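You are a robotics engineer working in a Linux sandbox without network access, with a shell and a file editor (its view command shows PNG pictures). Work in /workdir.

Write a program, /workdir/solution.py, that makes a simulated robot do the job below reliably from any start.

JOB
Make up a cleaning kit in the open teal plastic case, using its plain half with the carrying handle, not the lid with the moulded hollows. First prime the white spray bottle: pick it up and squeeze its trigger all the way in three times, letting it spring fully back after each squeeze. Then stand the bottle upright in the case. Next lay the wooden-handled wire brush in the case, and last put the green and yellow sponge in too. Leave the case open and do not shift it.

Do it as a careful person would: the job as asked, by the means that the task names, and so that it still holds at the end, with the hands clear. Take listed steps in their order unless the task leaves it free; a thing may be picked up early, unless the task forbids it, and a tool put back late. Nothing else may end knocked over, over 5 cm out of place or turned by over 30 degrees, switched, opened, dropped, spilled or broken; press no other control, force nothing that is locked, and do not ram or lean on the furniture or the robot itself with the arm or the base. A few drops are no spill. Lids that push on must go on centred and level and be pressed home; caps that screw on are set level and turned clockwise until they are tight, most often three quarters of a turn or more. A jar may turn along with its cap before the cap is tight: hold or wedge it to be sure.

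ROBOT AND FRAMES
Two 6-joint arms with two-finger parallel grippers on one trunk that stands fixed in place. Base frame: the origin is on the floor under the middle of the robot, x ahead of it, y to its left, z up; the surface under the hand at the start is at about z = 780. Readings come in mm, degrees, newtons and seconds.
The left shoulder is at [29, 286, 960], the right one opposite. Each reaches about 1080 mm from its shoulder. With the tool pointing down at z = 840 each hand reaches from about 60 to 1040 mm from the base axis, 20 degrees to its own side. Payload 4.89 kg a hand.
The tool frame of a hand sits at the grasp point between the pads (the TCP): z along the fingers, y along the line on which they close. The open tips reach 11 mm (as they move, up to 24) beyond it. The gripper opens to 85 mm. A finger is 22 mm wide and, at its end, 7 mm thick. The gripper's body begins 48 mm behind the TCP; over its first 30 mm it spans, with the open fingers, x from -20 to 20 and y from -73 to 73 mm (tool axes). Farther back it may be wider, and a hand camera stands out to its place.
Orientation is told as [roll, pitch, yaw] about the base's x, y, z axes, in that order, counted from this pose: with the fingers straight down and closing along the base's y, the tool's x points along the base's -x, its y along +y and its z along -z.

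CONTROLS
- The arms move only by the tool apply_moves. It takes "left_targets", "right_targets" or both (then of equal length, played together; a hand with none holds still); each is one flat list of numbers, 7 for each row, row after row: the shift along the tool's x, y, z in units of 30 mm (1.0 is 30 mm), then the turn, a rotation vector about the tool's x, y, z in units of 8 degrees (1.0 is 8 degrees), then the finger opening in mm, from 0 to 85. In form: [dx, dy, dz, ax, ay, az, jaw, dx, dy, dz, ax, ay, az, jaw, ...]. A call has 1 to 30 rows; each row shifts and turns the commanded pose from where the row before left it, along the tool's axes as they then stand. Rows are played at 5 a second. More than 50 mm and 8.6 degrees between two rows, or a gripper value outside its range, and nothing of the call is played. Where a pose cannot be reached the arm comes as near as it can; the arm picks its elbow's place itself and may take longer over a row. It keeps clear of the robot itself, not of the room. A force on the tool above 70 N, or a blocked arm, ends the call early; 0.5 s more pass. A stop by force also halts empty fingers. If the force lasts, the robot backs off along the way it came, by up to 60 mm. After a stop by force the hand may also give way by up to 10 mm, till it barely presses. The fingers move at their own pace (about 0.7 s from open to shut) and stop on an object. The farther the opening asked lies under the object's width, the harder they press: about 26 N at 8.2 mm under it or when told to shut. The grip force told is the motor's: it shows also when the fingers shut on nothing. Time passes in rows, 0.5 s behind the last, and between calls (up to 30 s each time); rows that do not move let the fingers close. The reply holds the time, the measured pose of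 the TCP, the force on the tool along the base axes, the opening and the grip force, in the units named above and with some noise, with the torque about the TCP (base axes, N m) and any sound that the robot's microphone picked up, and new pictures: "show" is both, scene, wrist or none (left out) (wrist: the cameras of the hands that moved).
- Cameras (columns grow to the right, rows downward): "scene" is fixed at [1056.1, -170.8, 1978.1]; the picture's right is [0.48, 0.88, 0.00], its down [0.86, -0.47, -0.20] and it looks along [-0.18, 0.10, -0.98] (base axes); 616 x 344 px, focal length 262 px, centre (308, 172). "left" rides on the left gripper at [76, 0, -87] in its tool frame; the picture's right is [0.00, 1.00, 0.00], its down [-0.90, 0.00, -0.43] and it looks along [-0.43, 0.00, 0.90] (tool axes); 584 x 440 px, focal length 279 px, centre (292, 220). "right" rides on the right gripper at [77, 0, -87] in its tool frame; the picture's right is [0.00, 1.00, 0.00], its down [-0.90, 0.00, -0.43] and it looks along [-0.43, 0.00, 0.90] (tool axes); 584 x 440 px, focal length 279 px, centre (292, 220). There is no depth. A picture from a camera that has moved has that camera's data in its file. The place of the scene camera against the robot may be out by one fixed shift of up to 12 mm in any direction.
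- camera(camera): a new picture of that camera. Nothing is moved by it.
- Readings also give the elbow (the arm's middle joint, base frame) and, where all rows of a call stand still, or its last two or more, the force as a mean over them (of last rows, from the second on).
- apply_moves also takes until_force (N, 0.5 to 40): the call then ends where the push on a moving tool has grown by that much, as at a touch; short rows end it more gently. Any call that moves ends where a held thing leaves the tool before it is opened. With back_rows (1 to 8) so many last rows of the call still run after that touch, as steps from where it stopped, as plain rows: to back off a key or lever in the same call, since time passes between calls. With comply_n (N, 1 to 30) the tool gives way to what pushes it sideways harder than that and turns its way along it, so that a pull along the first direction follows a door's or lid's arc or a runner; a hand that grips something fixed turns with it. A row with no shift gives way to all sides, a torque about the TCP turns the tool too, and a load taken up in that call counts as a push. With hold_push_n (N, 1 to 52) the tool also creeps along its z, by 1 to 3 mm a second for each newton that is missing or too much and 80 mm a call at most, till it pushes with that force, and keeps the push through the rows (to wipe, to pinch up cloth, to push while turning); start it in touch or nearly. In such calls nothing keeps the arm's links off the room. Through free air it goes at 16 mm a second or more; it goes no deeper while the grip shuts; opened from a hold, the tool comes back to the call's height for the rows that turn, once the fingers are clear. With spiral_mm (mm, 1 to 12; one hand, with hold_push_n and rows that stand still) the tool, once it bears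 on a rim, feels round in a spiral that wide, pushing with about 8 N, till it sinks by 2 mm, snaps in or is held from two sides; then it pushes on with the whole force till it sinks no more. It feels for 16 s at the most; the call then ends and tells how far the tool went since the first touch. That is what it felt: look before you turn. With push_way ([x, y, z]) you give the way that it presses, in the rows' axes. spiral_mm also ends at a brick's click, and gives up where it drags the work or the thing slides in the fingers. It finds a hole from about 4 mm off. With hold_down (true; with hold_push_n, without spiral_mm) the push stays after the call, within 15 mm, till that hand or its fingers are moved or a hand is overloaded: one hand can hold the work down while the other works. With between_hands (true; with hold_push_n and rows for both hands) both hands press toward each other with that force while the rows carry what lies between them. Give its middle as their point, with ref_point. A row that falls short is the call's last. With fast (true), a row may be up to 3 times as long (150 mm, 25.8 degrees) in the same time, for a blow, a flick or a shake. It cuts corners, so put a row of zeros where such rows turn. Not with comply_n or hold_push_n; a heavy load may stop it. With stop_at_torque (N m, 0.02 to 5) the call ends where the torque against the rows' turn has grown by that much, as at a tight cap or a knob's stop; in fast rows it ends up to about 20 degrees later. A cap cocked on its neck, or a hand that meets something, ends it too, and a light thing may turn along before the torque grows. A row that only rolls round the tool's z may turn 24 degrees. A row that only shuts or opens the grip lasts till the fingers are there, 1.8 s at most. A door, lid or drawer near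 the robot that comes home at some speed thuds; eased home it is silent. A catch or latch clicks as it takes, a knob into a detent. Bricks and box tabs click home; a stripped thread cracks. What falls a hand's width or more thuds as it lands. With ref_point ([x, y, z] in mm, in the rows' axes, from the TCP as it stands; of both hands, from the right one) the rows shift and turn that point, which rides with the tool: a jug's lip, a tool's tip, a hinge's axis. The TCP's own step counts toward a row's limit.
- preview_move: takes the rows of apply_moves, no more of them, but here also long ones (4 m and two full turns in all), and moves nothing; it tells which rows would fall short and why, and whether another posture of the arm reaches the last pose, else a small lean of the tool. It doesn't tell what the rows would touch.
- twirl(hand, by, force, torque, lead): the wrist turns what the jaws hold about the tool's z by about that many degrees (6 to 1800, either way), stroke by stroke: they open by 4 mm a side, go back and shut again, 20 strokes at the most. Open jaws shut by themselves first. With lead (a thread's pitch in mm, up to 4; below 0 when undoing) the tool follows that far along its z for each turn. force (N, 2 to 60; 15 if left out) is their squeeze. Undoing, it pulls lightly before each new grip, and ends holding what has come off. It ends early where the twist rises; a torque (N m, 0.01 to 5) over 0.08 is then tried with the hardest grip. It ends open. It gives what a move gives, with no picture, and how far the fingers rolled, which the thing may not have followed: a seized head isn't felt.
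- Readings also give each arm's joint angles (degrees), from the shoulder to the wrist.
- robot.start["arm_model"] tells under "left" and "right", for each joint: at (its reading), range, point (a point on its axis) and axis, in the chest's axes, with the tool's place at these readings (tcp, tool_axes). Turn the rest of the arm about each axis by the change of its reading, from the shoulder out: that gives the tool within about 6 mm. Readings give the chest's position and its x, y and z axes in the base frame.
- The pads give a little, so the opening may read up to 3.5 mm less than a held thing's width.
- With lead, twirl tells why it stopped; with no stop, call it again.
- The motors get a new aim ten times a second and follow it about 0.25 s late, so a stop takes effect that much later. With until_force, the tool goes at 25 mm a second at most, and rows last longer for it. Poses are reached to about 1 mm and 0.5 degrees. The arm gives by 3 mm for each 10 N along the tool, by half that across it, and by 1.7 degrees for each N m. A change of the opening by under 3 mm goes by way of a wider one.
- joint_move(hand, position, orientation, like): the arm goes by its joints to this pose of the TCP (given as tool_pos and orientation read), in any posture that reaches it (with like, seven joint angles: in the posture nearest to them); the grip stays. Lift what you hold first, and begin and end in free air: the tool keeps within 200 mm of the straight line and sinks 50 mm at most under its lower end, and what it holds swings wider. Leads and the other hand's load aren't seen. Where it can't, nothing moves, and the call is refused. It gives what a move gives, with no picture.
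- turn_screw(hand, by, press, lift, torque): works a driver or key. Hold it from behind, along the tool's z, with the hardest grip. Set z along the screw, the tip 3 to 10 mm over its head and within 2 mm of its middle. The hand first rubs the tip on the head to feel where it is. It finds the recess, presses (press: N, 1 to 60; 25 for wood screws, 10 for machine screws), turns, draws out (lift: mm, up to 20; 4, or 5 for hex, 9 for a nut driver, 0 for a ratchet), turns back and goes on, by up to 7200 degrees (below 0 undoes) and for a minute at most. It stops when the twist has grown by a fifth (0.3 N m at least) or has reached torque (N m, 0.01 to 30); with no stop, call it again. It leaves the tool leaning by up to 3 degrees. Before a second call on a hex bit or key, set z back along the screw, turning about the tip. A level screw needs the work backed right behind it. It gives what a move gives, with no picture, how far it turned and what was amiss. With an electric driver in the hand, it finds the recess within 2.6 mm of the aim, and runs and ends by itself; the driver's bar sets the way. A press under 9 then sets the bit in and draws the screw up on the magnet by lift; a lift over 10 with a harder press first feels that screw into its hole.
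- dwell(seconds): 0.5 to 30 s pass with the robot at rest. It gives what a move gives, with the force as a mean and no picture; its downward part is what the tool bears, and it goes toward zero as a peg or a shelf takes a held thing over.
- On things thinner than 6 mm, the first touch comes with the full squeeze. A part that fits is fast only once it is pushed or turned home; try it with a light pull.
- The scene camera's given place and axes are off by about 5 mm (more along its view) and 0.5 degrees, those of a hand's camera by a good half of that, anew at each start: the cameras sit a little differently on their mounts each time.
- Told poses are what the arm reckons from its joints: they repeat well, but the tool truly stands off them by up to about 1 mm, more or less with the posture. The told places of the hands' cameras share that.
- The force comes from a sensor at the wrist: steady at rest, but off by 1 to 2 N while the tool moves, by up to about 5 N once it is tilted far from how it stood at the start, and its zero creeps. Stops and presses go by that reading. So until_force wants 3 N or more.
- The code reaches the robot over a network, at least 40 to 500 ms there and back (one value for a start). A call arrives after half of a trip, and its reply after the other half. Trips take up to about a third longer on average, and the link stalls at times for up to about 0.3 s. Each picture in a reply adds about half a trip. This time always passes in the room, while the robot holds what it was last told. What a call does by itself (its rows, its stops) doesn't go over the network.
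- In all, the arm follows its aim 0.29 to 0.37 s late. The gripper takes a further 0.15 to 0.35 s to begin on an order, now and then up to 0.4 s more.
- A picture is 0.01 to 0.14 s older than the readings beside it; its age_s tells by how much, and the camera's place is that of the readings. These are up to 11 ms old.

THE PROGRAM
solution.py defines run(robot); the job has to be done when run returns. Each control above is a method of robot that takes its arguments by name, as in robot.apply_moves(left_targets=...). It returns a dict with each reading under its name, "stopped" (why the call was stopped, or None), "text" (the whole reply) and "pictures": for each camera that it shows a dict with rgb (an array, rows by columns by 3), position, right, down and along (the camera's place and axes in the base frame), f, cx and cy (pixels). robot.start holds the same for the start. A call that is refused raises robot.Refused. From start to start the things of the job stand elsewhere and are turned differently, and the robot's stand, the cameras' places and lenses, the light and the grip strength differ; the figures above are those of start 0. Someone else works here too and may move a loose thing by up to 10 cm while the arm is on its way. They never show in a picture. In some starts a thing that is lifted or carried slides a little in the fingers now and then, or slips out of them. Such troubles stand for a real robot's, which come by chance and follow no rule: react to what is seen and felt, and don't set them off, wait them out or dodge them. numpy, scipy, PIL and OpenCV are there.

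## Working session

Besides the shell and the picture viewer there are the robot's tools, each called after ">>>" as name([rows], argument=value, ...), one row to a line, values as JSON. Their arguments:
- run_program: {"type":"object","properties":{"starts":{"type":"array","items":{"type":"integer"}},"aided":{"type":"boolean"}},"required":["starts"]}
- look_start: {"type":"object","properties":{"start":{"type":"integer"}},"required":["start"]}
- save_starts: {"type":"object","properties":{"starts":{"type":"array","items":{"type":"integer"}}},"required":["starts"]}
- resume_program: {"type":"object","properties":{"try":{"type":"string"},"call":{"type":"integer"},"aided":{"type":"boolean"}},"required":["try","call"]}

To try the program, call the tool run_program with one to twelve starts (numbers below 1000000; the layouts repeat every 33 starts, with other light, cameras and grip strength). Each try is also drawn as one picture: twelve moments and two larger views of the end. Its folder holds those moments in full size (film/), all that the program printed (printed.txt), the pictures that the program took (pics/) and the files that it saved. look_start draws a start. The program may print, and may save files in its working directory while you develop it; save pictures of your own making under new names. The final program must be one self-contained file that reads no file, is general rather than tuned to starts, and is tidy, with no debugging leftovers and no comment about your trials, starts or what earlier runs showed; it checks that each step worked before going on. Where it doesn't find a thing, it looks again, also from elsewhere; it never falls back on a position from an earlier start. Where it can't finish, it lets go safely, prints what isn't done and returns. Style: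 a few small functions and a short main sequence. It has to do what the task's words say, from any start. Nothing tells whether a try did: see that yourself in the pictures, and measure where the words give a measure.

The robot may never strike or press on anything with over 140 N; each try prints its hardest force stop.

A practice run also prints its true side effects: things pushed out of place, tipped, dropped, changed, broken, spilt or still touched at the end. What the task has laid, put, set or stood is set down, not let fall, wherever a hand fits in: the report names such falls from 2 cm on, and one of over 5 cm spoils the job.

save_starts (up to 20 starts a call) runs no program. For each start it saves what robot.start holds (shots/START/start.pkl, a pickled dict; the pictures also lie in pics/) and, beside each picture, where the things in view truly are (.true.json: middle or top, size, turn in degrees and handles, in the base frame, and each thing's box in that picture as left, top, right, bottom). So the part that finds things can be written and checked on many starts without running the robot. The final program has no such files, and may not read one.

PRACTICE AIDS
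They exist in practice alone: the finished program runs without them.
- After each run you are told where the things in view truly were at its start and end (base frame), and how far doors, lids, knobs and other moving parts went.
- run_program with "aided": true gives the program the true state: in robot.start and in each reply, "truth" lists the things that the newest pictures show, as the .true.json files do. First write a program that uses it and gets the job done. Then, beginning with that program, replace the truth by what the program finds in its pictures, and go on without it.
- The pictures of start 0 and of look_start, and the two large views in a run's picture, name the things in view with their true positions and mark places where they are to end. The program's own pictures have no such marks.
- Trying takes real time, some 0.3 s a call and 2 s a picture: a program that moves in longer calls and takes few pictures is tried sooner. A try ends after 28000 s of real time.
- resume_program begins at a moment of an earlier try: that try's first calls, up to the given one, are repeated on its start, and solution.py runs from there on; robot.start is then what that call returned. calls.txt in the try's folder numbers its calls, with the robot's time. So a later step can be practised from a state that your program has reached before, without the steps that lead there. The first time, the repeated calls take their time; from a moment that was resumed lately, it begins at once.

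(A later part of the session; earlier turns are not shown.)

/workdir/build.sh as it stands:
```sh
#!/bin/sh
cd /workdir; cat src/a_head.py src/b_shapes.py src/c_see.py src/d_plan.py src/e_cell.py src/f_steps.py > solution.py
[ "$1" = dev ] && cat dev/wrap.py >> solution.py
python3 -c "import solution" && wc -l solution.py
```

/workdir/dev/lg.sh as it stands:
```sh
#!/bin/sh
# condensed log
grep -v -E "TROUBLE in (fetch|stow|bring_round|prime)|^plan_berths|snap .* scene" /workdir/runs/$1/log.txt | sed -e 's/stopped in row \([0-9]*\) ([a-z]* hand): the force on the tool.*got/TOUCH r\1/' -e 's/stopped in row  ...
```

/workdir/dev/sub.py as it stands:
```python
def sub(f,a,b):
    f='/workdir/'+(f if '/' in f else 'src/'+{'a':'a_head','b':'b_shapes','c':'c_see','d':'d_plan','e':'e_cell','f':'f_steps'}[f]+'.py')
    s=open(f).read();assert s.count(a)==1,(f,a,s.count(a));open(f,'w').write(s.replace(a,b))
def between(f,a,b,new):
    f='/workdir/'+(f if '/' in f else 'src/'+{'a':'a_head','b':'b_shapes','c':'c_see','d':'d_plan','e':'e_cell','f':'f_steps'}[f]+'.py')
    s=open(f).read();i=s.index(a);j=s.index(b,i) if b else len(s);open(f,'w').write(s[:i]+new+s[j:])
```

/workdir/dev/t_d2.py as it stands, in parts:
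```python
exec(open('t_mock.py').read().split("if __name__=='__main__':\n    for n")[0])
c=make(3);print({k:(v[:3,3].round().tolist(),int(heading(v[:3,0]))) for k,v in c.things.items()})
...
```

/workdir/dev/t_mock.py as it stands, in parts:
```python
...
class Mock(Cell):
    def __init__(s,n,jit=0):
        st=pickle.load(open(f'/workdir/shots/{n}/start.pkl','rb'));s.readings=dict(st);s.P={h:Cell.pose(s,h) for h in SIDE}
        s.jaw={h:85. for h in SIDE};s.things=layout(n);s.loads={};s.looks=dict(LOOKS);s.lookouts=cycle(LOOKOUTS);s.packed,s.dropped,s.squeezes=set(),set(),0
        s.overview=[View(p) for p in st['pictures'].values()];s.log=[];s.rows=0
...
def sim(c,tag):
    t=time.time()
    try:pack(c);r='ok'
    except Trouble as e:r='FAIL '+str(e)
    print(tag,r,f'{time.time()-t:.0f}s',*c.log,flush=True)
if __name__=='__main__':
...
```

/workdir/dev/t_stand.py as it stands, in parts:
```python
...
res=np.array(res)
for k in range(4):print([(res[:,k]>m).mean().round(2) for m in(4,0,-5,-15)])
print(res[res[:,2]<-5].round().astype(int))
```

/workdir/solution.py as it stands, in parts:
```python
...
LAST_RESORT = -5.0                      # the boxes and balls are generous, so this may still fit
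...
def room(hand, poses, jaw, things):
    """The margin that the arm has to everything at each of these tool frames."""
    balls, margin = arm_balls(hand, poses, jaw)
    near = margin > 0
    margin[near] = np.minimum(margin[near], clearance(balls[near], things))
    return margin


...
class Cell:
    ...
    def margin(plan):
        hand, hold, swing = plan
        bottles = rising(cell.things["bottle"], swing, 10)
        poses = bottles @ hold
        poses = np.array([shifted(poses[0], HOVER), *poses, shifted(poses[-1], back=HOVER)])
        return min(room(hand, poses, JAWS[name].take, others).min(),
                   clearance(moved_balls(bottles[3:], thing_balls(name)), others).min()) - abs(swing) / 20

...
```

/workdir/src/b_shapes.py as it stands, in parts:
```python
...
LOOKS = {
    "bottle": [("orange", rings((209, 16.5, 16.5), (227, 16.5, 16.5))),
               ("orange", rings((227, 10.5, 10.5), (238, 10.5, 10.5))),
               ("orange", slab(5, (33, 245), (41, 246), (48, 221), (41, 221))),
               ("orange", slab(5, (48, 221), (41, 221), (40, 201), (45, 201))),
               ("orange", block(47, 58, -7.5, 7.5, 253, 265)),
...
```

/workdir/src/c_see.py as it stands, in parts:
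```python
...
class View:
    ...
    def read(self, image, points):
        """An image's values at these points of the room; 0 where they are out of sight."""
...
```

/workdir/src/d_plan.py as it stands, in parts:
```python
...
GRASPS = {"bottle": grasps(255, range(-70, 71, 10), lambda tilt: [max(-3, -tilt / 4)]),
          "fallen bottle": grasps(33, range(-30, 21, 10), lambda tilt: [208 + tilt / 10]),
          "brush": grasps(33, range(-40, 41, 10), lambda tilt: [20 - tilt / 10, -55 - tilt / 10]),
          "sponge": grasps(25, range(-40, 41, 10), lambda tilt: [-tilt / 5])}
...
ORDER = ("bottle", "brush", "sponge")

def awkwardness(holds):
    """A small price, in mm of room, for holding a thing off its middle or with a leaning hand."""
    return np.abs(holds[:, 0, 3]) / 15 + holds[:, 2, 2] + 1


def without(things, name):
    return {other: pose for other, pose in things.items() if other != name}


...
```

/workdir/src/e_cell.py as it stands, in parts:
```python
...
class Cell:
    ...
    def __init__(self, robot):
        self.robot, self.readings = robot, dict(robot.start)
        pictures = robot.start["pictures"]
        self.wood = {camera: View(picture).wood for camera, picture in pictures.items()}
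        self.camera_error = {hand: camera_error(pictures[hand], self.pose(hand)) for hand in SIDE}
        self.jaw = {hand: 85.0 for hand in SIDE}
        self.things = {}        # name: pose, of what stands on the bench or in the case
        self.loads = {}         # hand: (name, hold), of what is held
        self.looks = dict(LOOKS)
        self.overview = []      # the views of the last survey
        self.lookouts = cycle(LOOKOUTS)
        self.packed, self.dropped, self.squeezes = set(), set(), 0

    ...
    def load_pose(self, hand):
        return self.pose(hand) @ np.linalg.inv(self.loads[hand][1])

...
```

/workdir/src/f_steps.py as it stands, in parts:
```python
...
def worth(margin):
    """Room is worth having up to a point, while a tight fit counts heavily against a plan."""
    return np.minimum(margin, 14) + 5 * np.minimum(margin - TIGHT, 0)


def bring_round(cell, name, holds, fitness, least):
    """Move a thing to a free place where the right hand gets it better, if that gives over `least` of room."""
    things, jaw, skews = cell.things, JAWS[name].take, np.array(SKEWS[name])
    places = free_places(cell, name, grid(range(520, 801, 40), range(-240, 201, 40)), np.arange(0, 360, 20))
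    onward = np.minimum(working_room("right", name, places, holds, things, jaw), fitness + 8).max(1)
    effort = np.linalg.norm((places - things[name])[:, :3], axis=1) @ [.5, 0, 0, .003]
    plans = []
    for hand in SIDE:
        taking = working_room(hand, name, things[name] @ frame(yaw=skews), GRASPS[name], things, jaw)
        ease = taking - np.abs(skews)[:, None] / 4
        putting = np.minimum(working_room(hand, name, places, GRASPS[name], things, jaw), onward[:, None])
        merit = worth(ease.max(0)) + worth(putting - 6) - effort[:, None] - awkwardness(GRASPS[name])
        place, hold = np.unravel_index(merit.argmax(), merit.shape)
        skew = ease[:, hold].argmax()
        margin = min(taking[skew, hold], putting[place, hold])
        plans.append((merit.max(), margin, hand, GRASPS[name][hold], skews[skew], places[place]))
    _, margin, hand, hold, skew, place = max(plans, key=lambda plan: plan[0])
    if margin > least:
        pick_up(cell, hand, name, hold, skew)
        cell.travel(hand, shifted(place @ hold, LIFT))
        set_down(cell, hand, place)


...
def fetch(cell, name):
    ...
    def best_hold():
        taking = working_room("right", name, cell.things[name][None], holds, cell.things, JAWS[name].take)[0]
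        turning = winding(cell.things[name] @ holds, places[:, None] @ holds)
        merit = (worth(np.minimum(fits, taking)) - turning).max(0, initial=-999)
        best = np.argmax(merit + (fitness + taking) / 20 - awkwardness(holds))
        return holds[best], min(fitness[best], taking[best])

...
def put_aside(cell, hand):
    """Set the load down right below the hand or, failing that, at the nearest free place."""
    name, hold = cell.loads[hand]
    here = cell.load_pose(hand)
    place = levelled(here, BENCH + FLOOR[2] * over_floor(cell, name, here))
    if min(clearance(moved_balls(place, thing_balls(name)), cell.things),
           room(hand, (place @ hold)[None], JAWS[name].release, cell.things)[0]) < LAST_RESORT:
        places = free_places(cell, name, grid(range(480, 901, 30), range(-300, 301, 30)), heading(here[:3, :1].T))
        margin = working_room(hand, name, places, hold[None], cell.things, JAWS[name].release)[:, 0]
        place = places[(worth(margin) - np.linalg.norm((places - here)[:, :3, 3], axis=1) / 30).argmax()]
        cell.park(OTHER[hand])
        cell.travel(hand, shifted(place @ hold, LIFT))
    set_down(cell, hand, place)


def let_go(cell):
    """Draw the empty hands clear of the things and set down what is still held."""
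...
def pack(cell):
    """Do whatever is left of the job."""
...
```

```bash
cd /workdir/dev; python3 - <<'E'
from sub import *
between('d','''def awkwardness''','''def without''','''def awkwardness(holds, failed):
    """A price, in mm of room, for holding a thing off its middle, with a leaning hand, or as failed before."""
    alike = sum(holds[:, :3, 0] @ hold[:3, 0] > .9 for hold in failed)
    return np.abs(holds[:, 0, 3]) / 15 + holds[:, 2, 2] + 1 + 15 * alike


''')
sub('e','''        self.looks = dict(LOOKS)
''','''        self.failed_holds = {name: [] for name in ORDER}
        self.looks = dict(LOOKS)
''')
sub('f','''        merit = worth(ease.max(0)) + worth(putting - 6) - effort[:, None] - awkwardness(GRASPS[name])
''','''        merit = worth(ease.max(0)) + worth(putting - 6) - effort
''')
sub('f','''    effort = np.linalg.norm((places - things[name])[:, :3], axis=1) @ [.5, 0, 0, .003]
''','''    effort = np.linalg.norm((places - things[name])[:, :3], axis=1) @ [.5, 0, 0, .003]
    effort = effort[:, None] + awkwardness(GRASPS[name], cell.failed_holds[name])
''')
sub('f','awkwardness(holds))','awkwardness(holds, cell.failed_holds[name]))')
sub('f','''    here = cell.load_pose(hand)
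    place = levelled''','''    cell.failed_holds[name].append(hold)
    here = cell.load_pose(hand)
    place = levelled''')
s=open('t_mock.py').read()
s=s.replace("s.loads={};","s.loads={};s.failed_holds={n:[] for n in ORDER};")
s=s.replace("""    try:pack(c);r='ok'
    except Trouble as e:r='FAIL '+str(e)
""","""    for k in range(4):
        try:
            if k:let_go(c)
            pack(c);r='ok';break
        except Trouble as e:r='FAIL';c.log.append('!'+str(e)[:22])
""")
open('t_mock.py','w').write(s)
E
(timeout 575 python3 t_mock.py 92 $(seq 0 16) $(seq 133 148) > /tmp/a.txt 2>&1 &  timeout 575 python3 t_mock.py $(seq 17 32) $(seq 149 165) > /tmp/b.txt 2>&1; wait); cat /tmp/a.txt /tmp/b.txt | grep -E "FAIL|:m|Trace|Error|!"; cat /tmp/a.txt /tmp/b.txt | wc -l
```

```text
92 ok 16s Rbo(18) !no clear way for the r v(18) Rbo(18) v(14) Rbr(20) v(9) Rsp(20) v(9)
3 ok 17s Rbo(20) rbo:m20/e20,up150,0s v(18) Rbr(9) rbr:m-6/e-6,up73,1s v(9) Rsp(20) v(6)
4 ok 11s Rbo(20) rbo:m12/e13,up138,0s v(8) Lbr(20) v(20) Rbr(20) rbr:m10/e10,up138,2s v(6) Rsp(20) v(3)
134 ok 18s l:m-24/e-24,up175,0s Lbo~40(-3) lbo:m-14/e-14,up0,0s v(20) Rbo(20) v(20) Rbr(19) v(9) Rsp(20) v(8)
135 ok 24s Rbo(20) v(18) Rbr(20) rbr:m20/e20,up138,3s v(11) Rsp(20) rsp:m20/e20,up198,0s v(6)
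136 ok 22s Rbo(20) rbo:m12/e13,up138,0s v(8) Rbr(13) !no clear way for the r v(13) Lbr(20) v(20) Rbr(20) rbr:m2/e10,up198,4s v(9) Rsp(17) v(5)
141 ok 20s r:m-2/e-2,up45,0s Rbo~-40(7) v(20) Rbo(20) v(13) Rbr(20) v(6) Rsp(20) v(4)
147 ok 19s Lbo(20) v(20) Rbo(20) v(11) Rbr(20) v(14) Rsp(20) rsp:m12/e12,up138,1s v(9)
17 ok 21s Lbo~20(20) v(20) Rbo(20) rbo:m17/e19,up138,0s v(17) Rbr(20) rbr:m8/e11,up278,4s v(6) Lsp(16) v(20) Rsp(19) v(9)
19 ok 18s Lbo(20) v(20) Rbo(20) rbo:m4/e20,up0,5s v(15) Rbr(20) v(9) Rsp(20) v(5)
23 ok 20s Lbo(19) v(20) Rbo(20) v(17) Rbr(20) rbr:m10/e10,up278,2s v(9) Rsp(20) v(6)
149 ok 20s l:m-21/e-21,up175,0s Lbo~40(-4) lbo:m-12/e-12,up25,0s v(20) Rbo(20) v(15) Rbr(20) rbr:m10/e10,up98,2s v(10) Rsp(20) v(7)
150 FAIL 30s !no room to get the bot !no room to get the bot !no room to get the bot !no room to get the bot
151 ok 20s Lbo(20) v(20) Rbo(20) rbo:m4/e20,up0,5s v(15) Rbr(20) v(9) Rsp(20) v(8)
156 FAIL 27s Lbo~10(20) v(20) Rbo(20) v(7) !no room to get the bru !no room to get the bru !no room to get the bru !no room to get the bru
64
```

```bash
cd /workdir/dev; python3 - <<'E'
from sub import *
sub('d','''    near = margin > 0
    margin[near] = np.minimum(margin[near], clearance''','''    near = margin > LAST_RESORT
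    margin[near] = np.minimum(margin[near], clearance''')
sub('d','''        near = margin > 0
''','''        near = margin > LAST_RESORT
''')
E
python3 t_dbg.py 156 | cut -c1-300 | head -12; cd ..; ./build.sh dev; python3 -c "import ast;ast.parse(open('solution.py').read())"; ls dev/preset.py
```

```text
{'bottle': ([781.0, 9.0, 780.0], -86), 'brush': ([853.0, 405.0, 780.0], 45), 'sponge': ([740.0, 205.0, 780.0], 44), 'case': ([1100.0, -284.0, 780.0], -100), 'tester': ([964.0, 334.0, 780.0], 45)}
bring bottle fitness [-24.0, -24.0, -14.0, -14.0, -9.0, -9.0, -0.0, -0.0, 10.0, 9.0, 10.0, 10.0, 10.0, 10.0, 10.0, 10.0] -10.0
left [4, 4, 16, 16, 20, 20, 20, 20, 14, 14, 5, 5, -3, -3, -10, -10, 20, 20, 20, 20, 20, 20, 20, 20, 20, 20, 20, 20, 20, 20]
right [20, 20, 20, 20, 20, 20, 20, 20, 20, 20, 20, 20, 20, 20, -18, -18, -6, -6, 6, 6, 18, 18, 20, 20, 20, 20, 17, 17, 7, 7]
{'brush': ([853.0, 405.0, 780.0], 45), 'sponge': ([740.0, 205.0, 780.0], 44), 'case': ([1100.0, -284.0, 780.0], -100), 'tester': ([964.0, 334.0, 780.0], 45), 'bottle': ([1022.0, -189.0, 788.0], 5)}
bring brush fitness [3.0, -5.0, -6.0, -6.0, 3.0, 3.0, -2.0, -2.0, 5.0, 5.0, -1.0, -1.0, 6.0, 6.0, 7.0, 7.0, 5.0, 6.0, 9.0, 8.0, 4.0, 4.0, 9.0, 9.0, 2.0, 2.0, 8.0, 8.0, -1.0, -1.0, -6.0, 7.0, -2.0, -2.0, -7.0, -1.0] -10.0
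left [-25, -25, -29, -29, -25, -25, -25, -25, -21, -21, -21, -21, -19, -19, -19, -19, -18, -18, -18, -18, -19, -19, -19, -19, -21, -21, -21, -21, -25, -25, -25, -25, -29, -29, -29, -29]
right [-428, -428, -353, -353, -384, -384, -309, -309, -337, -337, -262, -262, -291, -291, -215, -215, -245, -245, -169, -169, -201, -201, -126, -126, -162, -162, -87, -87, -129, -129, -53, -53, -103, -103, -27, -27]
{'brush': ([853.0, 405.0, 780.0], 45), 'sponge': ([740.0, 205.0, 780.0], 44), 'case': ([1100.0, -284.0, 780.0], -100), 'tester': ([964.0, 334.0, 780.0], 45), 'bottle': ([1022.0, -189.0, 788.0], 5)}
bring brush fitness [3.0, -5.0, -6.0, -6.0, 3.0, 3.0, -2.0, -2.0, 5.0, 5.0, -1.0, -1.0, 6.0, 6.0, 7.0, 7.0, 5.0, 6.0, 9.0, 8.0, 4.0, 4.0, 9.0, 9.0, 2.0, 2.0, 8.0, 8.0, -1.0, -1.0, -6.0, 7.0, -2.0, -2.0, -7.0, -1.0] -10.0
left [-25, -25, -29, -29, -25, -25, -25, -25, -21, -21, -21, -21, -19, -19, -19, -19, -18, -18, -18, -18, -19, -19, -19, -19, -21, -21, -21, -21, -25, -25, -25, -25, -29, -29, -29, -29]
right [-428, -428, -353, -353, -384, -384, -309, -309, -337, -337, -262, -262, -291, -291, -215, -215, -245, -245, -169, -169, -201, -201, -126, -126, -162, -162, -87, -87, -129, -129, -53, -53, -103, -103, -27, -27]
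1113 solution.py
ls: cannot access 'dev/preset.py': No such file or directory
```

>>> run_program(starts=[42,44,49,52,53,54,55,56,58,59,60,61], aided=true)

```text
start 42: the program ran to its end; ended at 374 s after 139 calls; force stops 0; side effects: none; picture: runs/014_start42/film.png
truly, at the start (base frame, mm): spray bottle middle [1039.0, 175.0, 915.0], turned 107.0 degrees; teal tool case top [920.0, -367.0, 788.0], turned 146.0 degrees; wire brush middle [607.0, 354.0, 800.0], turned -128.0 degrees; sponge middle [764.0, 170.0, 796.0]; tool case middle [938.0, -337.0, 816.0], turned 149.0 degrees; steel surface plate middle [453.0, 71.0, 786.0], turned -45.0 degrees
truly, at the end (base frame, mm): spray bottle middle [962.0, -449.0, 923.0], turned 149.0 degrees; spray bottle trigger middle [993.0, -468.0, 1013.0], turned to -0.0 degrees (shut 0.0, open 20.0); teal tool case top [920.0, -367.0, 788.0], turned 146.0 degrees; wire brush middle [934.0, -337.0, 808.0], turned 141.0 degrees; sponge middle [849.0, -366.0, 804.0]; tool case middle [938.0, -337.0, 816.0], turned 149.0 degrees; inner tool case latch middle [613.0, -629.0, 894.0], turned to 17.0 degrees (shut 0.0, open 100.0)
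truly, parts that move: spray bottle trigger turns from 0 (shut) to 20 (open) degrees: -0 at the start, -0 to 20 on the way, -0 at the end; tool case lid turns from 0 (shut) to 175 (open) degrees: 175 at the start, 175 to 175 on the way, 175 at the end; inner tool case latch turns from 0 (shut) to 100 (open) degrees: 17 at the start, 17 to 17 on the way, 17 at the end; tester run key slides from 0 (shut) to 2 (open) mm: -0 at the start, -0 to -0 on the way, -0 at the end; tester test key slides from 0 (shut) to 2 (open) mm: -0 at the start, -0 to -0 on the way, -0 at the end; grinder collet turns from 0 (shut) to 360 (open) degrees: 0 at the start, 0 to 0 on the way, 0 at the end; grinder switch slides from 0 (shut) to 12 (open) mm: 0 at the start, 0 to 0 on the way, 0 at the end; outer tool case latch turns from 0 (shut) to 100 (open) degrees: 17 at the start, 17 to 17 on the way, 17 at the end
Setback: no clear way for the right arm.
The bottle is primed and the kit is packed.

start 44: the program ran to its end; ended at 332 s after 117 calls; force stops 0; side effects: none; picture: runs/014_start44/film.png
truly, at the start (base frame, mm): spray bottle middle [781.0, -85.0, 915.0], turned 136.0 degrees; spray bottle trigger middle [807.0, -111.0, 1005.0], turned to -0.0 degrees (shut 0.0, open 20.0); teal tool case top [926.0, -330.0, 788.0], turned 128.0 degrees; wire brush middle [648.0, 300.0, 800.0], turned -96.0 degrees; sponge middle [728.0, 134.0, 796.0]; tool case middle [953.0, -307.0, 816.0], turned 131.0 degrees; inner tool case latch middle [553.0, -484.0, 894.0], turned to 17.0 degrees (shut 0.0, open 100.0); tool case lid middle [748.0, -483.0, 816.0], turned to 175.0 degrees (shut 0.0, open 175.0); steel surface plate middle [417.0, 35.0, 786.0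], turned -45.0 degrees; outer tool case latch middle [721.0, -677.0, 894.0], turned to 17.0 degrees (shut 0.0, open 100.0); tester test key middle [849.0, 286.0, 852.0], slid to -0.0 (shut 0.0, open 2.0); tester run key middle [916.0, 220.0, 852.0], slid to -0.0 (shut 0.0, open 2.0)
truly, at the end (base frame, mm): spray bottle middle [958.0, -408.0, 923.0], turned -139.0 degrees; spray bottle trigger middle [986.0, -384.0, 1013.0], turned to -0.0 degrees (shut 0.0, open 20.0); teal tool case top [926.0, -330.0, 788.0], turned 128.0 degrees; wire brush middle [969.0, -311.0, 808.0], turned 139.0 degrees; sponge middle [879.0, -329.0, 804.0]; tool case middle [953.0, -307.0, 816.0], turned 131.0 degrees; inner tool case latch middle [553.0, -484.0, 894.0], turned to 17.0 degrees (shut 0.0, open 100.0)
truly, parts that move: spray bottle trigger turns from 0 (shut) to 20 (open) degrees: -0 at the start, -0 to 20 on the way, -0 at the end; inner tool case latch turns from 0 (shut) to 100 (open) degrees: 17 at the start, 17 to 17 on the way, 17 at the end; tool case lid turns from 0 (shut) to 175 (open) degrees: 175 at the start, 175 to 175 on the way, 175 at the end; outer tool case latch turns from 0 (shut) to 100 (open) degrees: 17 at the start, 17 to 17 on the way, 17 at the end; tester test key slides from 0 (shut) to 2 (open) mm: -0 at the start, -0 to -0 on the way, -0 at the end; tester run key slides from 0 (shut) to 2 (open) mm: -0 at the start, -0 to -0 on the way, -0 at the end
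Setback: the bottle is no longer between the fingers.
Setback: the bottle is no longer between the fingers.
The bottle is primed and the kit is packed.

start 49: the program ran to its end; ended at 488 s after 187 calls; force stops 0; side effects: none; picture: runs/014_start49/film.png
truly, at the start (base frame, mm): spray bottle middle [591.0, 28.0, 915.0], turned -79.0 degrees; teal tool case top [864.0, -321.0, 788.0], turned 124.0 degrees; wire brush middle [634.0, 346.0, 800.0], turned 16.0 degrees; sponge middle [693.0, 170.0, 796.0]; tool case middle [892.0, -300.0, 816.0], turned 127.0 degrees; tester test key middle [814.0, 322.0, 852.0], slid to -0.0 (shut 0.0, open 2.0); inner tool case latch middle [482.0, -451.0, 894.0], turned to 17.0 degrees (shut 0.0, open 100.0); tester run key middle [880.0, 255.0, 852.0], slid to -0.0 (shut 0.0, open 2.0); steel surface plate middle [382.0, 71.0, 786.0], turned -45.0 degrees; tool case lid middle [677.0, -463.0, 816.0], turned to 175.0 degrees (shut 0.0, open 175.0)
truly, at the end (base frame, mm): spray bottle middle [793.0, -262.0, 923.0], turned -142.0 degrees; teal tool case top [864.0, -321.0, 788.0], turned 124.0 degrees; wire brush middle [901.0, -304.0, 808.0], turned 120.0 degrees; sponge middle [852.0, -369.0, 804.0]; tool case middle [892.0, -300.0, 816.0], turned 127.0 degrees; inner tool case latch middle [482.0, -451.0, 894.0], turned to 17.0 degrees (shut 0.0, open 100.0); outer tool case latch middle [637.0, -655.0, 894.0], turned to 17.0 degrees (shut 0.0, open 100.0)
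truly, parts that move: tester test key slides from 0 (shut) to 2 (open) mm: -0 at the start, -0 to -0 on the way, -0 at the end; inner tool case latch turns from 0 (shut) to 100 (open) degrees: 17 at the start, 17 to 17 on the way, 17 at the end; tester run key slides from 0 (shut) to 2 (open) mm: -0 at the start, -0 to -0 on the way, -0 at the end; tool case lid turns from 0 (shut) to 175 (open) degrees: 175 at the start, 175 to 175 on the way, 175 at the end; spray bottle trigger turns from 0 (shut) to 20 (open) degrees: -0 at the start, -0 to 20 on the way, -0 at the end; outer tool case latch turns from 0 (shut) to 100 (open) degrees: 17 at the start, 17 to 17 on the way, 17 at the end; grinder switch slides from 0 (shut) to 12 (open) mm: 0 at the start, 0 to 0 on the way, 0 at the end
Setback: the fingers did not close properly on the brush.
Setback: no clear way for the right arm.
Setback: no clear way for the right arm.
The bottle is primed and the kit is packed.

start 52: the program ran to its end; ended at 261 s after 96 calls; force stops 0; side effects: none; picture: runs/014_start52/film.png
truly, at the start (base frame, mm): spray bottle middle [701.0, -41.0, 915.0], turned 87.0 degrees; spray bottle trigger middle [698.0, -78.0, 1005.0], turned to -0.0 degrees (shut 0.0, open 20.0); teal tool case top [1055.0, -346.0, 788.0], turned -21.0 degrees; wire brush middle [611.0, 168.0, 800.0], turned -55.0 degrees; sponge middle [799.0, 134.0, 796.0]; tool case middle [1044.0, -379.0, 816.0], turned -18.0 degrees; steel surface plate middle [488.0, 35.0, 786.0], turned -45.0 degrees
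truly, at the end (base frame, mm): spray bottle middle [1105.0, -338.0, 923.0], turned -167.0 degrees; spray bottle trigger middle [1141.0, -330.0, 1013.0], turned to -0.0 degrees (shut 0.0, open 20.0); teal tool case top [1055.0, -346.0, 788.0], turned -21.0 degrees; wire brush middle [1043.0, -396.0, 808.0], turned -25.0 degrees; sponge middle [1011.0, -296.0, 804.0]; tool case middle [1044.0, -379.0, 816.0], turned -18.0 degrees
truly, parts that move: spray bottle trigger turns from 0 (shut) to 20 (open) degrees: -0 at the start, -0 to 20 on the way, -0 at the end; outer tool case latch turns from 0 (shut) to 100 (open) degrees: 17 at the start, 17 to 17 on the way, 17 at the end; tester run key slides from 0 (shut) to 2 (open) mm: -0 at the start, -0 to -0 on the way, -0 at the end; tester test key slides from 0 (shut) to 2 (open) mm: -0 at the start, -0 to -0 on the way, -0 at the end; tool case lid turns from 0 (shut) to 175 (open) degrees: 175 at the start, 175 to 175 on the way, 175 at the end; inner tool case latch turns from 0 (shut) to 100 (open) degrees: 17 at the start, 17 to 17 on the way, 17 at the end
The bottle is primed and the kit is packed.

start 53: the program ran to its end; ended at 302 s after 101 calls; force stops 0; side effects: none; picture: runs/014_start53/film.png
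truly, at the start (base frame, mm): spray bottle middle [876.0, 41.0, 915.0], turned -22.0 degrees; spray bottle trigger middle [843.0, 56.0, 1005.0], turned to -0.0 degrees (shut 0.0, open 20.0); teal tool case top [962.0, -317.0, 788.0], turned -47.0 degrees; wire brush middle [683.0, 308.0, 800.0], turned -106.0 degrees; sponge middle [764.0, 99.0, 796.0]; tool case middle [938.0, -342.0, 816.0], turned -43.0 degrees; steel surface plate middle [453.0, 0.0, 786.0], turned -45.0 degrees; tester test key middle [885.0, 251.0, 852.0], slid to -0.0 (shut 0.0, open 2.0)
truly, at the end (base frame, mm): spray bottle middle [932.0, -226.0, 923.0], turned 137.0 degrees; spray bottle trigger middle [959.0, -251.0, 1013.0], turned to -0.0 degrees (shut 0.0, open 20.0); teal tool case top [962.0, -317.0, 788.0], turned -47.0 degrees; wire brush middle [939.0, -350.0, 808.0], turned 140.0 degrees; sponge middle [1016.0, -321.0, 804.0]; tool case middle [938.0, -342.0, 816.0], turned -44.0 degrees
truly, parts that move: spray bottle trigger turns from 0 (shut) to 20 (open) degrees: -0 at the start, -0 to 20 on the way, -0 at the end; tester test key slides from 0 (shut) to 2 (open) mm: -0 at the start, -0 to -0 on the way, -0 at the end; tester run key slides from 0 (shut) to 2 (open) mm: -0 at the start, -0 to -0 on the way, -0 at the end; outer tool case latch turns from 0 (shut) to 100 (open) degrees: 17 at the start, 17 to 17 on the way, 17 at the end; tool case lid turns from 0 (shut) to 175 (open) degrees: 175 at the start, 175 to 175 on the way, 175 at the end; inner tool case latch turns from 0 (shut) to 100 (open) degrees: 17 at the start, 17 to 17 on the way, 17 at the end
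The bottle is primed and the kit is packed.

start 54: the program ran to its end; ended at 338 s after 132 calls; force stops 0; side effects: none; picture: runs/014_start54/film.png
truly, at the start (base frame, mm): spray bottle middle [842.0, -105.0, 915.0], turned -59.0 degrees; spray bottle trigger middle [823.0, -74.0, 1005.0], turned to -0.0 degrees (shut 0.0, open 20.0); teal tool case top [985.0, -386.0, 788.0], turned 129.0 degrees; wire brush middle [664.0, 409.0, 800.0], turned 39.0 degrees; sponge middle [728.0, 134.0, 796.0]; tool case middle [1011.0, -362.0, 816.0], turned 132.0 degrees; tester test key middle [849.0, 286.0, 852.0], slid to -0.0 (shut 0.0, open 2.0); inner tool case latch middle [615.0, -547.0, 894.0], turned to 17.0 degrees (shut 0.0, open 100.0); tester run key middle [916.0, 220.0, 852.0], slid to -0.0 (shut 0.0, open 2.0); steel surface plate middle [417.0, 35.0, 786.0], turned -45.0 degrees
truly, at the end (base frame, mm): spray bottle middle [1029.0, -464.0, 923.0], turned -153.0 degrees; spray bottle trigger middle [1062.0, -447.0, 1013.0], turned to -0.0 degrees (shut 0.0, open 20.0); teal tool case top [985.0, -386.0, 788.0], turned 129.0 degrees; wire brush middle [1028.0, -356.0, 808.0], turned -41.0 degrees; sponge middle [926.0, -371.0, 804.0]; tool case middle [1011.0, -362.0, 816.0], turned 132.0 degrees; inner tool case latch middle [615.0, -547.0, 894.0], turned to 17.0 degrees (shut 0.0, open 100.0)
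truly, parts that move: spray bottle trigger turns from 0 (shut) to 20 (open) degrees: -0 at the start, -0 to 20 on the way, -0 at the end; tester test key slides from 0 (shut) to 2 (open) mm: -0 at the start, -0 to -0 on the way, -0 at the end; inner tool case latch turns from 0 (shut) to 100 (open) degrees: 17 at the start, 17 to 17 on the way, 17 at the end; tester run key slides from 0 (shut) to 2 (open) mm: -0 at the start, -0 to -0 on the way, -0 at the end; tool case lid turns from 0 (shut) to 175 (open) degrees: 175 at the start, 175 to 175 on the way, 175 at the end; outer tool case latch turns from 0 (shut) to 100 (open) degrees: 17 at the start, 17 to 17 on the way, 17 at the end
Setback: the bottle is no longer between the fingers.
Setback: the fingers met something on the way down to the brush.
The bottle is primed and the kit is packed.

start 55: the program ran to its end; ended at 531 s after 173 calls; force stops 0; side effects: none; picture: runs/014_start55/film.png
truly, at the start (base frame, mm): spray bottle middle [1002.0, 141.0, 915.0], turned -154.0 degrees; spray bottle trigger middle [1035.0, 157.0, 1005.0], turned to -0.0 degrees (shut 0.0, open 20.0); teal tool case top [878.0, -321.0, 788.0], turned 127.0 degrees; wire brush middle [525.0, 218.0, 800.0], turned -171.0 degrees; sponge middle [728.0, 135.0, 796.0]; tool case middle [905.0, -298.0, 816.0], turned 131.0 degrees; inner tool case latch middle [504.0, -472.0, 894.0], turned to 17.0 degrees (shut 0.0, open 100.0); steel surface plate middle [417.0, 36.0, 786.0], turned -45.0 degrees; tester test key middle [849.0, 287.0, 852.0], slid to -0.0 (shut 0.0, open 2.0); tool case lid middle [699.0, -473.0, 816.0], turned to 175.0 degrees (shut 0.0, open 175.0); tester run key middle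 [916.0, 220.0, 852.0], slid to -0.0 (shut 0.0, open 2.0)
truly, at the end (base frame, mm): spray bottle middle [900.0, -414.0, 923.0], turned 130.0 degrees; spray bottle trigger middle [924.0, -442.0, 1013.0], turned to -0.0 degrees (shut 0.0, open 20.0); teal tool case top [878.0, -321.0, 788.0], turned 127.0 degrees; wire brush middle [915.0, -313.0, 802.0], turned 130.0 degrees; sponge middle [811.0, -298.0, 804.0]; tool case middle [905.0, -298.0, 816.0], turned 131.0 degrees; inner tool case latch middle [504.0, -472.0, 894.0], turned to 17.0 degrees (shut 0.0, open 100.0); outer tool case latch middle [670.0, -667.0, 894.0], turned to 17.0 degrees (shut 0.0, open 100.0)
truly, parts that move: spray bottle trigger turns from 0 (shut) to 20 (open) degrees: -0 at the start, -0 to 20 on the way, -0 at the end; inner tool case latch turns from 0 (shut) to 100 (open) degrees: 17 at the start, 17 to 17 on the way, 17 at the end; tester test key slides from 0 (shut) to 2 (open) mm: -0 at the start, -0 to -0 on the way, -0 at the end; tool case lid turns from 0 (shut) to 175 (open) degrees: 175 at the start, 175 to 175 on the way, 175 at the end; tester run key slides from 0 (shut) to 2 (open) mm: -0 at the start, -0 to -0 on the way, -0 at the end; outer tool case latch turns from 0 (shut) to 100 (open) degrees: 17 at the start, 17 to 17 on the way, 17 at the end; grinder collet turns from 0 (shut) to 360 (open) degrees: 0 at the start, 0 to 0 on the way, 0 at the end; grinder switch slides from 0 (shut) to 12 (open) mm: 0 at the start, 0 to 0 on the way, 0 at the end
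Setback: the bottle is no longer between the fingers.
Setback: the brush is no longer between the fingers.
Setback: the brush is no longer between the fingers.
The bottle is primed and the kit is packed.

start 56: the program ran to its end; ended at 397 s after 151 calls; force stops 0; side effects: none; picture: runs/014_start56/film.png
truly, at the start (base frame, mm): spray bottle middle [788.0, 4.0, 915.0], turned -31.0 degrees; spray bottle trigger middle [757.0, 23.0, 1005.0], turned to -0.0 degrees (shut 0.0, open 20.0); teal tool case top [845.0, -378.0, 788.0], turned 124.0 degrees; wire brush middle [564.0, 9.0, 800.0], turned 44.0 degrees; sponge middle [728.0, 134.0, 796.0]; tool case middle [873.0, -357.0, 816.0], turned 127.0 degrees; inner tool case latch middle [463.0, -509.0, 894.0], turned to 17.0 degrees (shut 0.0, open 100.0); tool case lid middle [658.0, -520.0, 816.0], turned to 175.0 degrees (shut 0.0, open 175.0); outer tool case latch middle [618.0, -712.0, 894.0], turned to 17.0 degrees (shut 0.0, open 100.0); steel surface plate middle [417.0, 35.0, 786.0], turned -45.0 degrees
truly, at the end (base frame, mm): spray bottle middle [781.0, -327.0, 923.0], turned -142.0 degrees; spray bottle trigger middle [810.0, -304.0, 1013.0], turned to -0.0 degrees (shut 0.0, open 20.0); teal tool case top [845.0, -378.0, 788.0], turned 124.0 degrees; wire brush middle [882.0, -344.0, 808.0], turned 120.0 degrees; sponge middle [865.0, -463.0, 804.0]; tool case middle [873.0, -357.0, 816.0], turned 127.0 degrees; inner tool case latch middle [463.0, -509.0, 894.0], turned to 17.0 degrees (shut 0.0, open 100.0); outer tool case latch middle [618.0, -712.0, 894.0], turned to 17.0 degrees (shut 0.0, open 100.0); tool case lid middle [658.0, -520.0, 816.0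], turned to 175.0 degrees (shut 0.0, open 175.0)
truly, parts that move: spray bottle trigger turns from 0 (shut) to 20 (open) degrees: -0 at the start, -0 to 20 on the way, -0 at the end; inner tool case latch turns from 0 (shut) to 100 (open) degrees: 17 at the start, 17 to 17 on the way, 17 at the end; tool case lid turns from 0 (shut) to 175 (open) degrees: 175 at the start, 175 to 175 on the way, 175 at the end; outer tool case latch turns from 0 (shut) to 100 (open) degrees: 17 at the start, 17 to 17 on the way, 17 at the end; tester run key slides from 0 (shut) to 2 (open) mm: -0 at the start, -0 to -0 on the way, -0 at the end; tester test key slides from 0 (shut) to 2 (open) mm: -0 at the start, -0 to -0 on the way, -0 at the end
Setback: the bottle is no longer between the fingers.
Setback: the bottle is no longer between the fingers.
The bottle is primed and the kit is packed.

start 58: the program ran to its end; ended at 421 s after 145 calls; force stops 0; side effects: none; picture: runs/014_start58/film.png
truly, at the start (base frame, mm): spray bottle middle [809.0, 23.0, 915.0], turned 40.0 degrees; teal tool case top [914.0, -233.0, 788.0], turned -143.0 degrees; wire brush middle [598.0, 348.0, 800.0], turned 44.0 degrees; sponge middle [764.0, 170.0, 796.0]; tool case middle [892.0, -206.0, 816.0], turned -140.0 degrees; steel surface plate middle [453.0, 71.0, 786.0], turned -45.0 degrees
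truly, at the end (base frame, mm): spray bottle middle [998.0, -211.0, 923.0], turned -155.0 degrees; spray bottle trigger middle [1031.0, -196.0, 1013.0], turned to -0.0 degrees (shut 0.0, open 20.0); teal tool case top [914.0, -233.0, 788.0], turned -143.0 degrees; wire brush middle [896.0, -199.0, 808.0], turned 40.0 degrees; sponge middle [890.0, -302.0, 804.0]; tool case middle [892.0, -206.0, 816.0], turned -140.0 degrees
truly, parts that move: spray bottle trigger turns from 0 (shut) to 20 (open) degrees: -0 at the start, -0 to 20 on the way, -0 at the end; tester run key slides from 0 (shut) to 2 (open) mm: -0 at the start, -0 to -0 on the way, -0 at the end; tester test key slides from 0 (shut) to 2 (open) mm: -0 at the start, -0 to -0 on the way, -0 at the end; tool case lid turns from 0 (shut) to 175 (open) degrees: 175 at the start, 175 to 175 on the way, 175 at the end; outer tool case latch turns from 0 (shut) to 100 (open) degrees: 17 at the start, 17 to 17 on the way, 17 at the end; inner tool case latch turns from 0 (shut) to 100 (open) degrees: 17 at the start, 17 to 17 on the way, 17 at the end
Setback: the bottle is no longer between the fingers.
Setback: the bottle is no longer between the fingers.
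The bottle is primed and the kit is packed.

start 59: the program ran to its end; ended at 269 s after 101 calls; force stops 0; side effects: none; picture: runs/014_start59/film.png
truly, at the start (base frame, mm): spray bottle middle [846.0, 30.0, 915.0], turned 142.0 degrees; teal tool case top [1005.0, -354.0, 788.0], turned -122.0 degrees; wire brush middle [608.0, 103.0, 800.0], turned -39.0 degrees; sponge middle [764.0, 170.0, 796.0]; tool case middle [975.0, -338.0, 816.0], turned -119.0 degrees; steel surface plate middle [453.0, 71.0, 786.0], turned -45.0 degrees; tester test key middle [885.0, 322.0, 852.0], slid to -0.0 (shut 0.0, open 2.0); tester run key middle [951.0, 255.0, 852.0], slid to -0.0 (shut 0.0, open 2.0)
truly, at the end (base frame, mm): spray bottle middle [1069.0, -287.0, 923.0], turned 166.0 degrees; spray bottle trigger middle [1105.0, -296.0, 1013.0], turned to -0.0 degrees (shut 0.0, open 20.0); teal tool case top [1005.0, -354.0, 788.0], turned -122.0 degrees; wire brush middle [970.0, -322.0, 808.0], turned -111.0 degrees; sponge middle [1022.0, -399.0, 804.0]; tool case middle [975.0, -338.0, 816.0], turned -119.0 degrees
truly, parts that move: tester test key slides from 0 (shut) to 2 (open) mm: -0 at the start, -0 to -0 on the way, -0 at the end; tester run key slides from 0 (shut) to 2 (open) mm: -0 at the start, -0 to -0 on the way, -0 at the end; spray bottle trigger turns from 0 (shut) to 20 (open) degrees: -0 at the start, -0 to 20 on the way, -0 at the end; tool case lid turns from 0 (shut) to 175 (open) degrees: 175 at the start, 175 to 175 on the way, 175 at the end; outer tool case latch turns from 0 (shut) to 100 (open) degrees: 17 at the start, 17 to 17 on the way, 17 at the end; inner tool case latch turns from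 0 (shut) to 100 (open) degrees: 17 at the start, 17 to 17 on the way, 17 at the end
Setback: the bottle is no longer between the fingers.
The bottle is primed and the kit is packed.

start 60: the program ran to its end; ended at 277 s after 101 calls; force stops 0; side effects: none; picture: runs/014_start60/film.png
truly, at the start (base frame, mm): spray bottle middle [803.0, 144.0, 915.0], turned 37.0 degrees; spray bottle trigger middle [773.0, 122.0, 1005.0], turned to -0.0 degrees (shut 0.0, open 20.0); teal tool case top [909.0, -218.0, 788.0], turned -135.0 degrees; wire brush middle [641.0, 151.0, 800.0], turned -38.0 degrees; sponge middle [728.0, 205.0, 796.0]; tool case middle [883.0, -195.0, 816.0], turned -131.0 degrees; steel surface plate middle [417.0, 106.0, 786.0], turned -45.0 degrees; tester test key middle [849.0, 357.0, 852.0], slid to -0.0 (shut 0.0, open 2.0); tester run key middle [916.0, 291.0, 852.0], slid to -0.0 (shut 0.0, open 2.0)
truly, at the end (base frame, mm): spray bottle middle [982.0, -174.0, 923.0], turned -147.0 degrees; spray bottle trigger middle [1013.0, -154.0, 1013.0], turned to -0.0 degrees (shut 0.0, open 20.0); teal tool case top [909.0, -218.0, 788.0], turned -135.0 degrees; wire brush middle [875.0, -189.0, 808.0], turned -128.0 degrees; sponge middle [897.0, -285.0, 804.0]; tool case middle [883.0, -195.0, 816.0], turned -131.0 degrees
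truly, parts that move: spray bottle trigger turns from 0 (shut) to 20 (open) degrees: -0 at the start, -0 to 20 on the way, -0 at the end; tester test key slides from 0 (shut) to 2 (open) mm: -0 at the start, -0 to -0 on the way, -0 at the end; tester run key slides from 0 (shut) to 2 (open) mm: -0 at the start, -0 to -0 on the way, -0 at the end; tool case lid turns from 0 (shut) to 175 (open) degrees: 175 at the start, 175 to 175 on the way, 175 at the end; outer tool case latch turns from 0 (shut) to 100 (open) degrees: 17 at the start, 17 to 17 on the way, 17 at the end; inner tool case latch turns from 0 (shut) to 100 (open) degrees: 17 at the start, 17 to 17 on the way, 17 at the end
The bottle is primed and the kit is packed.

start 61: the program ran to its end; ended at 270 s after 99 calls; force stops 0; side effects: none; picture: runs/014_start61/film.png
truly, at the start (base frame, mm): spray bottle middle [749.0, -147.0, 915.0], turned -134.0 degrees; spray bottle trigger middle [775.0, -121.0, 1005.0], turned to -0.0 degrees (shut 0.0, open 20.0); teal tool case top [973.0, -419.0, 788.0], turned -157.0 degrees; wire brush middle [777.0, 352.0, 800.0], turned -98.0 degrees; sponge middle [764.0, 99.0, 796.0]; tool case middle [958.0, -388.0, 816.0], turned -154.0 degrees; steel surface plate middle [453.0, 0.0, 786.0], turned -45.0 degrees
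truly, at the end (base frame, mm): spray bottle middle [1051.0, -421.0, 923.0], turned -169.0 degrees; teal tool case top [973.0, -419.0, 788.0], turned -157.0 degrees; wire brush middle [955.0, -385.0, 808.0], turned -159.0 degrees; sponge middle [934.0, -477.0, 804.0]; tool case middle [958.0, -388.0, 816.0], turned -154.0 degrees
truly, parts that move: spray bottle trigger turns from 0 (shut) to 20 (open) degrees: -0 at the start, -0 to 20 on the way, -0 at the end; tester run key slides from 0 (shut) to 2 (open) mm: -0 at the start, -0 to -0 on the way, -0 at the end; tester test key slides from 0 (shut) to 2 (open) mm: -0 at the start, -0 to -0 on the way, -0 at the end; tool case lid turns from 0 (shut) to 175 (open) degrees: 175 at the start, 175 to 175 on the way, 175 at the end; carton end flap turns from -70 (shut) to 40 (open) degrees: -0.1 at the start, -0.1 to -0.1 on the way, -0.1 at the end; outer tool case latch turns from 0 (shut) to 100 (open) degrees: 17 at the start, 17 to 17 on the way, 17 at the end; carton bottom flap turns from -100 (shut) to 30 (open) degrees: 0.1 at the start, 0.1 to 0.1 on the way, 0.1 at the end; carton top flap turns from -60 (shut) to 65 (open) degrees: 0 at the start, 0 to 0 on the way, 0 at the end
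The bottle is primed and the kit is packed.
```

```bash
cd /workdir/dev; ls ../runs | tail -12 | tr '\n' ' '; echo; for s in 42 49; do echo == $s; ./lg.sh 014_start$s | grep -v "snap\|fit case\|fit tester\|fit sponge" | grep -B9 -A3 "^put_aside" | cut -c1-140; done
```

```text
014_start42 014_start44 014_start49 014_start52 014_start53 014_start54 014_start55 014_start56 014_start58 014_start59 014_start60 014_start61 
== 42
 #33 t87.1 r n30 [772,-2,1131,128,-46] F[-0.4,-1.6,-0.1] w85.0/70.3 g0.1 
 #34 t89.1 r n6 [801,38,1125,139,-50] F[-0.4,-1.9,-0.3] w85.0/70.3 g0.0 
 fit bottle q0.81 a6589 at [799 40 780.] -40 moved [-6 -0.1 0 ] 1.3 ERR [-0.9 0.1 0 ] yaw 0.4 pitch -0.0 tt 0
 #36 t90.7 r n2 [796,42,1126,140,-50] F[-0.3,-1.7,0.0] w85.0/70.3 g0.1 
 #37 t95.7 r n14g [796,42,1034,141,-50] F[-0.7,-1.7,0.5] w85.0/70.0 g0.1 
 #38 t97.5 r n1 [796,42,1034,140,-50] F[-1.2,-2.3,0.2] w85.0/24.1 g23.9 
 #39 t99.2 r n4 [797,42,1084,141,-50] F[-1.0,-2.0,-7.9] w85.0/24.1 g23.3 
prime
let_go
put_aside right
set_down right
 #40 t104.1 r n2 [797,42,1084,140,-50] F[-0.7,-1.9,-8.0] w85.0/24.1 g23.8 
 #41 t107.6 r n11g [797,43,1034,141,-50] F[0.2,-2.2,-4.8] w85.0/24.1 g23.7 TOUCH r10
== 49
 #82 t218.2 r n28 [538,185,903,-40,-10] F[-0.2,-1.6,-0.3] w85.2/54.5 g0.2 
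 fit brush q0.98 a13196 at [521 199 780.] -40 moved [-2 -0 0.] -0.4 ERR [-2.6 -0.4 -0 ] yaw -0.4 pitch -0.0 tt 0
 #84 t219.6 r n2 [536,185,903,-41,-10] F[-0.2,-1.0,0.1] w85.2/54.5 g0.0 
 #85 t224.4 r n14g [537,186,814,-41,-10] F[0.0,-1.1,-0.1] w85.2/54.5 g0.0 
 #86 t226.6 r n1 [537,186,814,-41,-10] F[-0.4,-1.5,0.0] w85.2/29.5 g38.9 
 #87 t228.2 r n4 [537,186,863,-41,-10] F[-0.7,-0.8,-2.2] w85.2/29.5 g39.1 
stow brush
 margin 8.8 cpu 2.3
let_go
put_aside right
set_down right
 #88 t235.2 r n2 [537,186,864,-41,-10] F[-0.2,-1.1,-2.0] w85.2/29.5 g38.5 
 #89 t238.6 r n11g [537,186,815,-40,-10] F[-0.3,-1.4,-1.4] w85.2/29.5 g39.3 TOUCH r9
--
 #103 t269.6 r n2 [539,183,903,139,10] F[-0.5,-1.2,-0.4] w85.2/53.5 g0.1 
 fit brush q0.99 a14461 at [523 199 780.] -40 moved [-1.1 2 0 ] 0.4 ERR [ 0.1 -0 0 ] yaw 0.6 pitch -0.0 tt 0
 #105 t271.0 r n2 [538,185,903,140,10] F[-0.4,-1.3,-0.3] w85.2/53.5 g0.1 
 #106 t275.9 r n14g [540,185,812,140,10] F[0.1,-1.2,0.1] w85.2/53.5 g0.1 
 #107 t277.5 r n1 [540,185,813,140,10] F[0.0,-1.2,-0.1] w85.2/29.5 g38.4 
 #108 t279.0 r n4 [540,185,863,140,10] F[-0.1,-1.2,-2.0] w85.2/29.5 g39.5 
stow brush
 margin 8.8 cpu 1.8
let_go
put_aside right
set_down right
 #109 t286.8 r n2 [540,185,863,140,10] F[0.1,-1.4,-2.1] w85.2/29.5 g38.8 
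 #110 t290.2 r n11g [540,185,813,140,10] F[-0.4,-1.4,0.9] w85.2/29.5 g39.0 TOUCH r10
```

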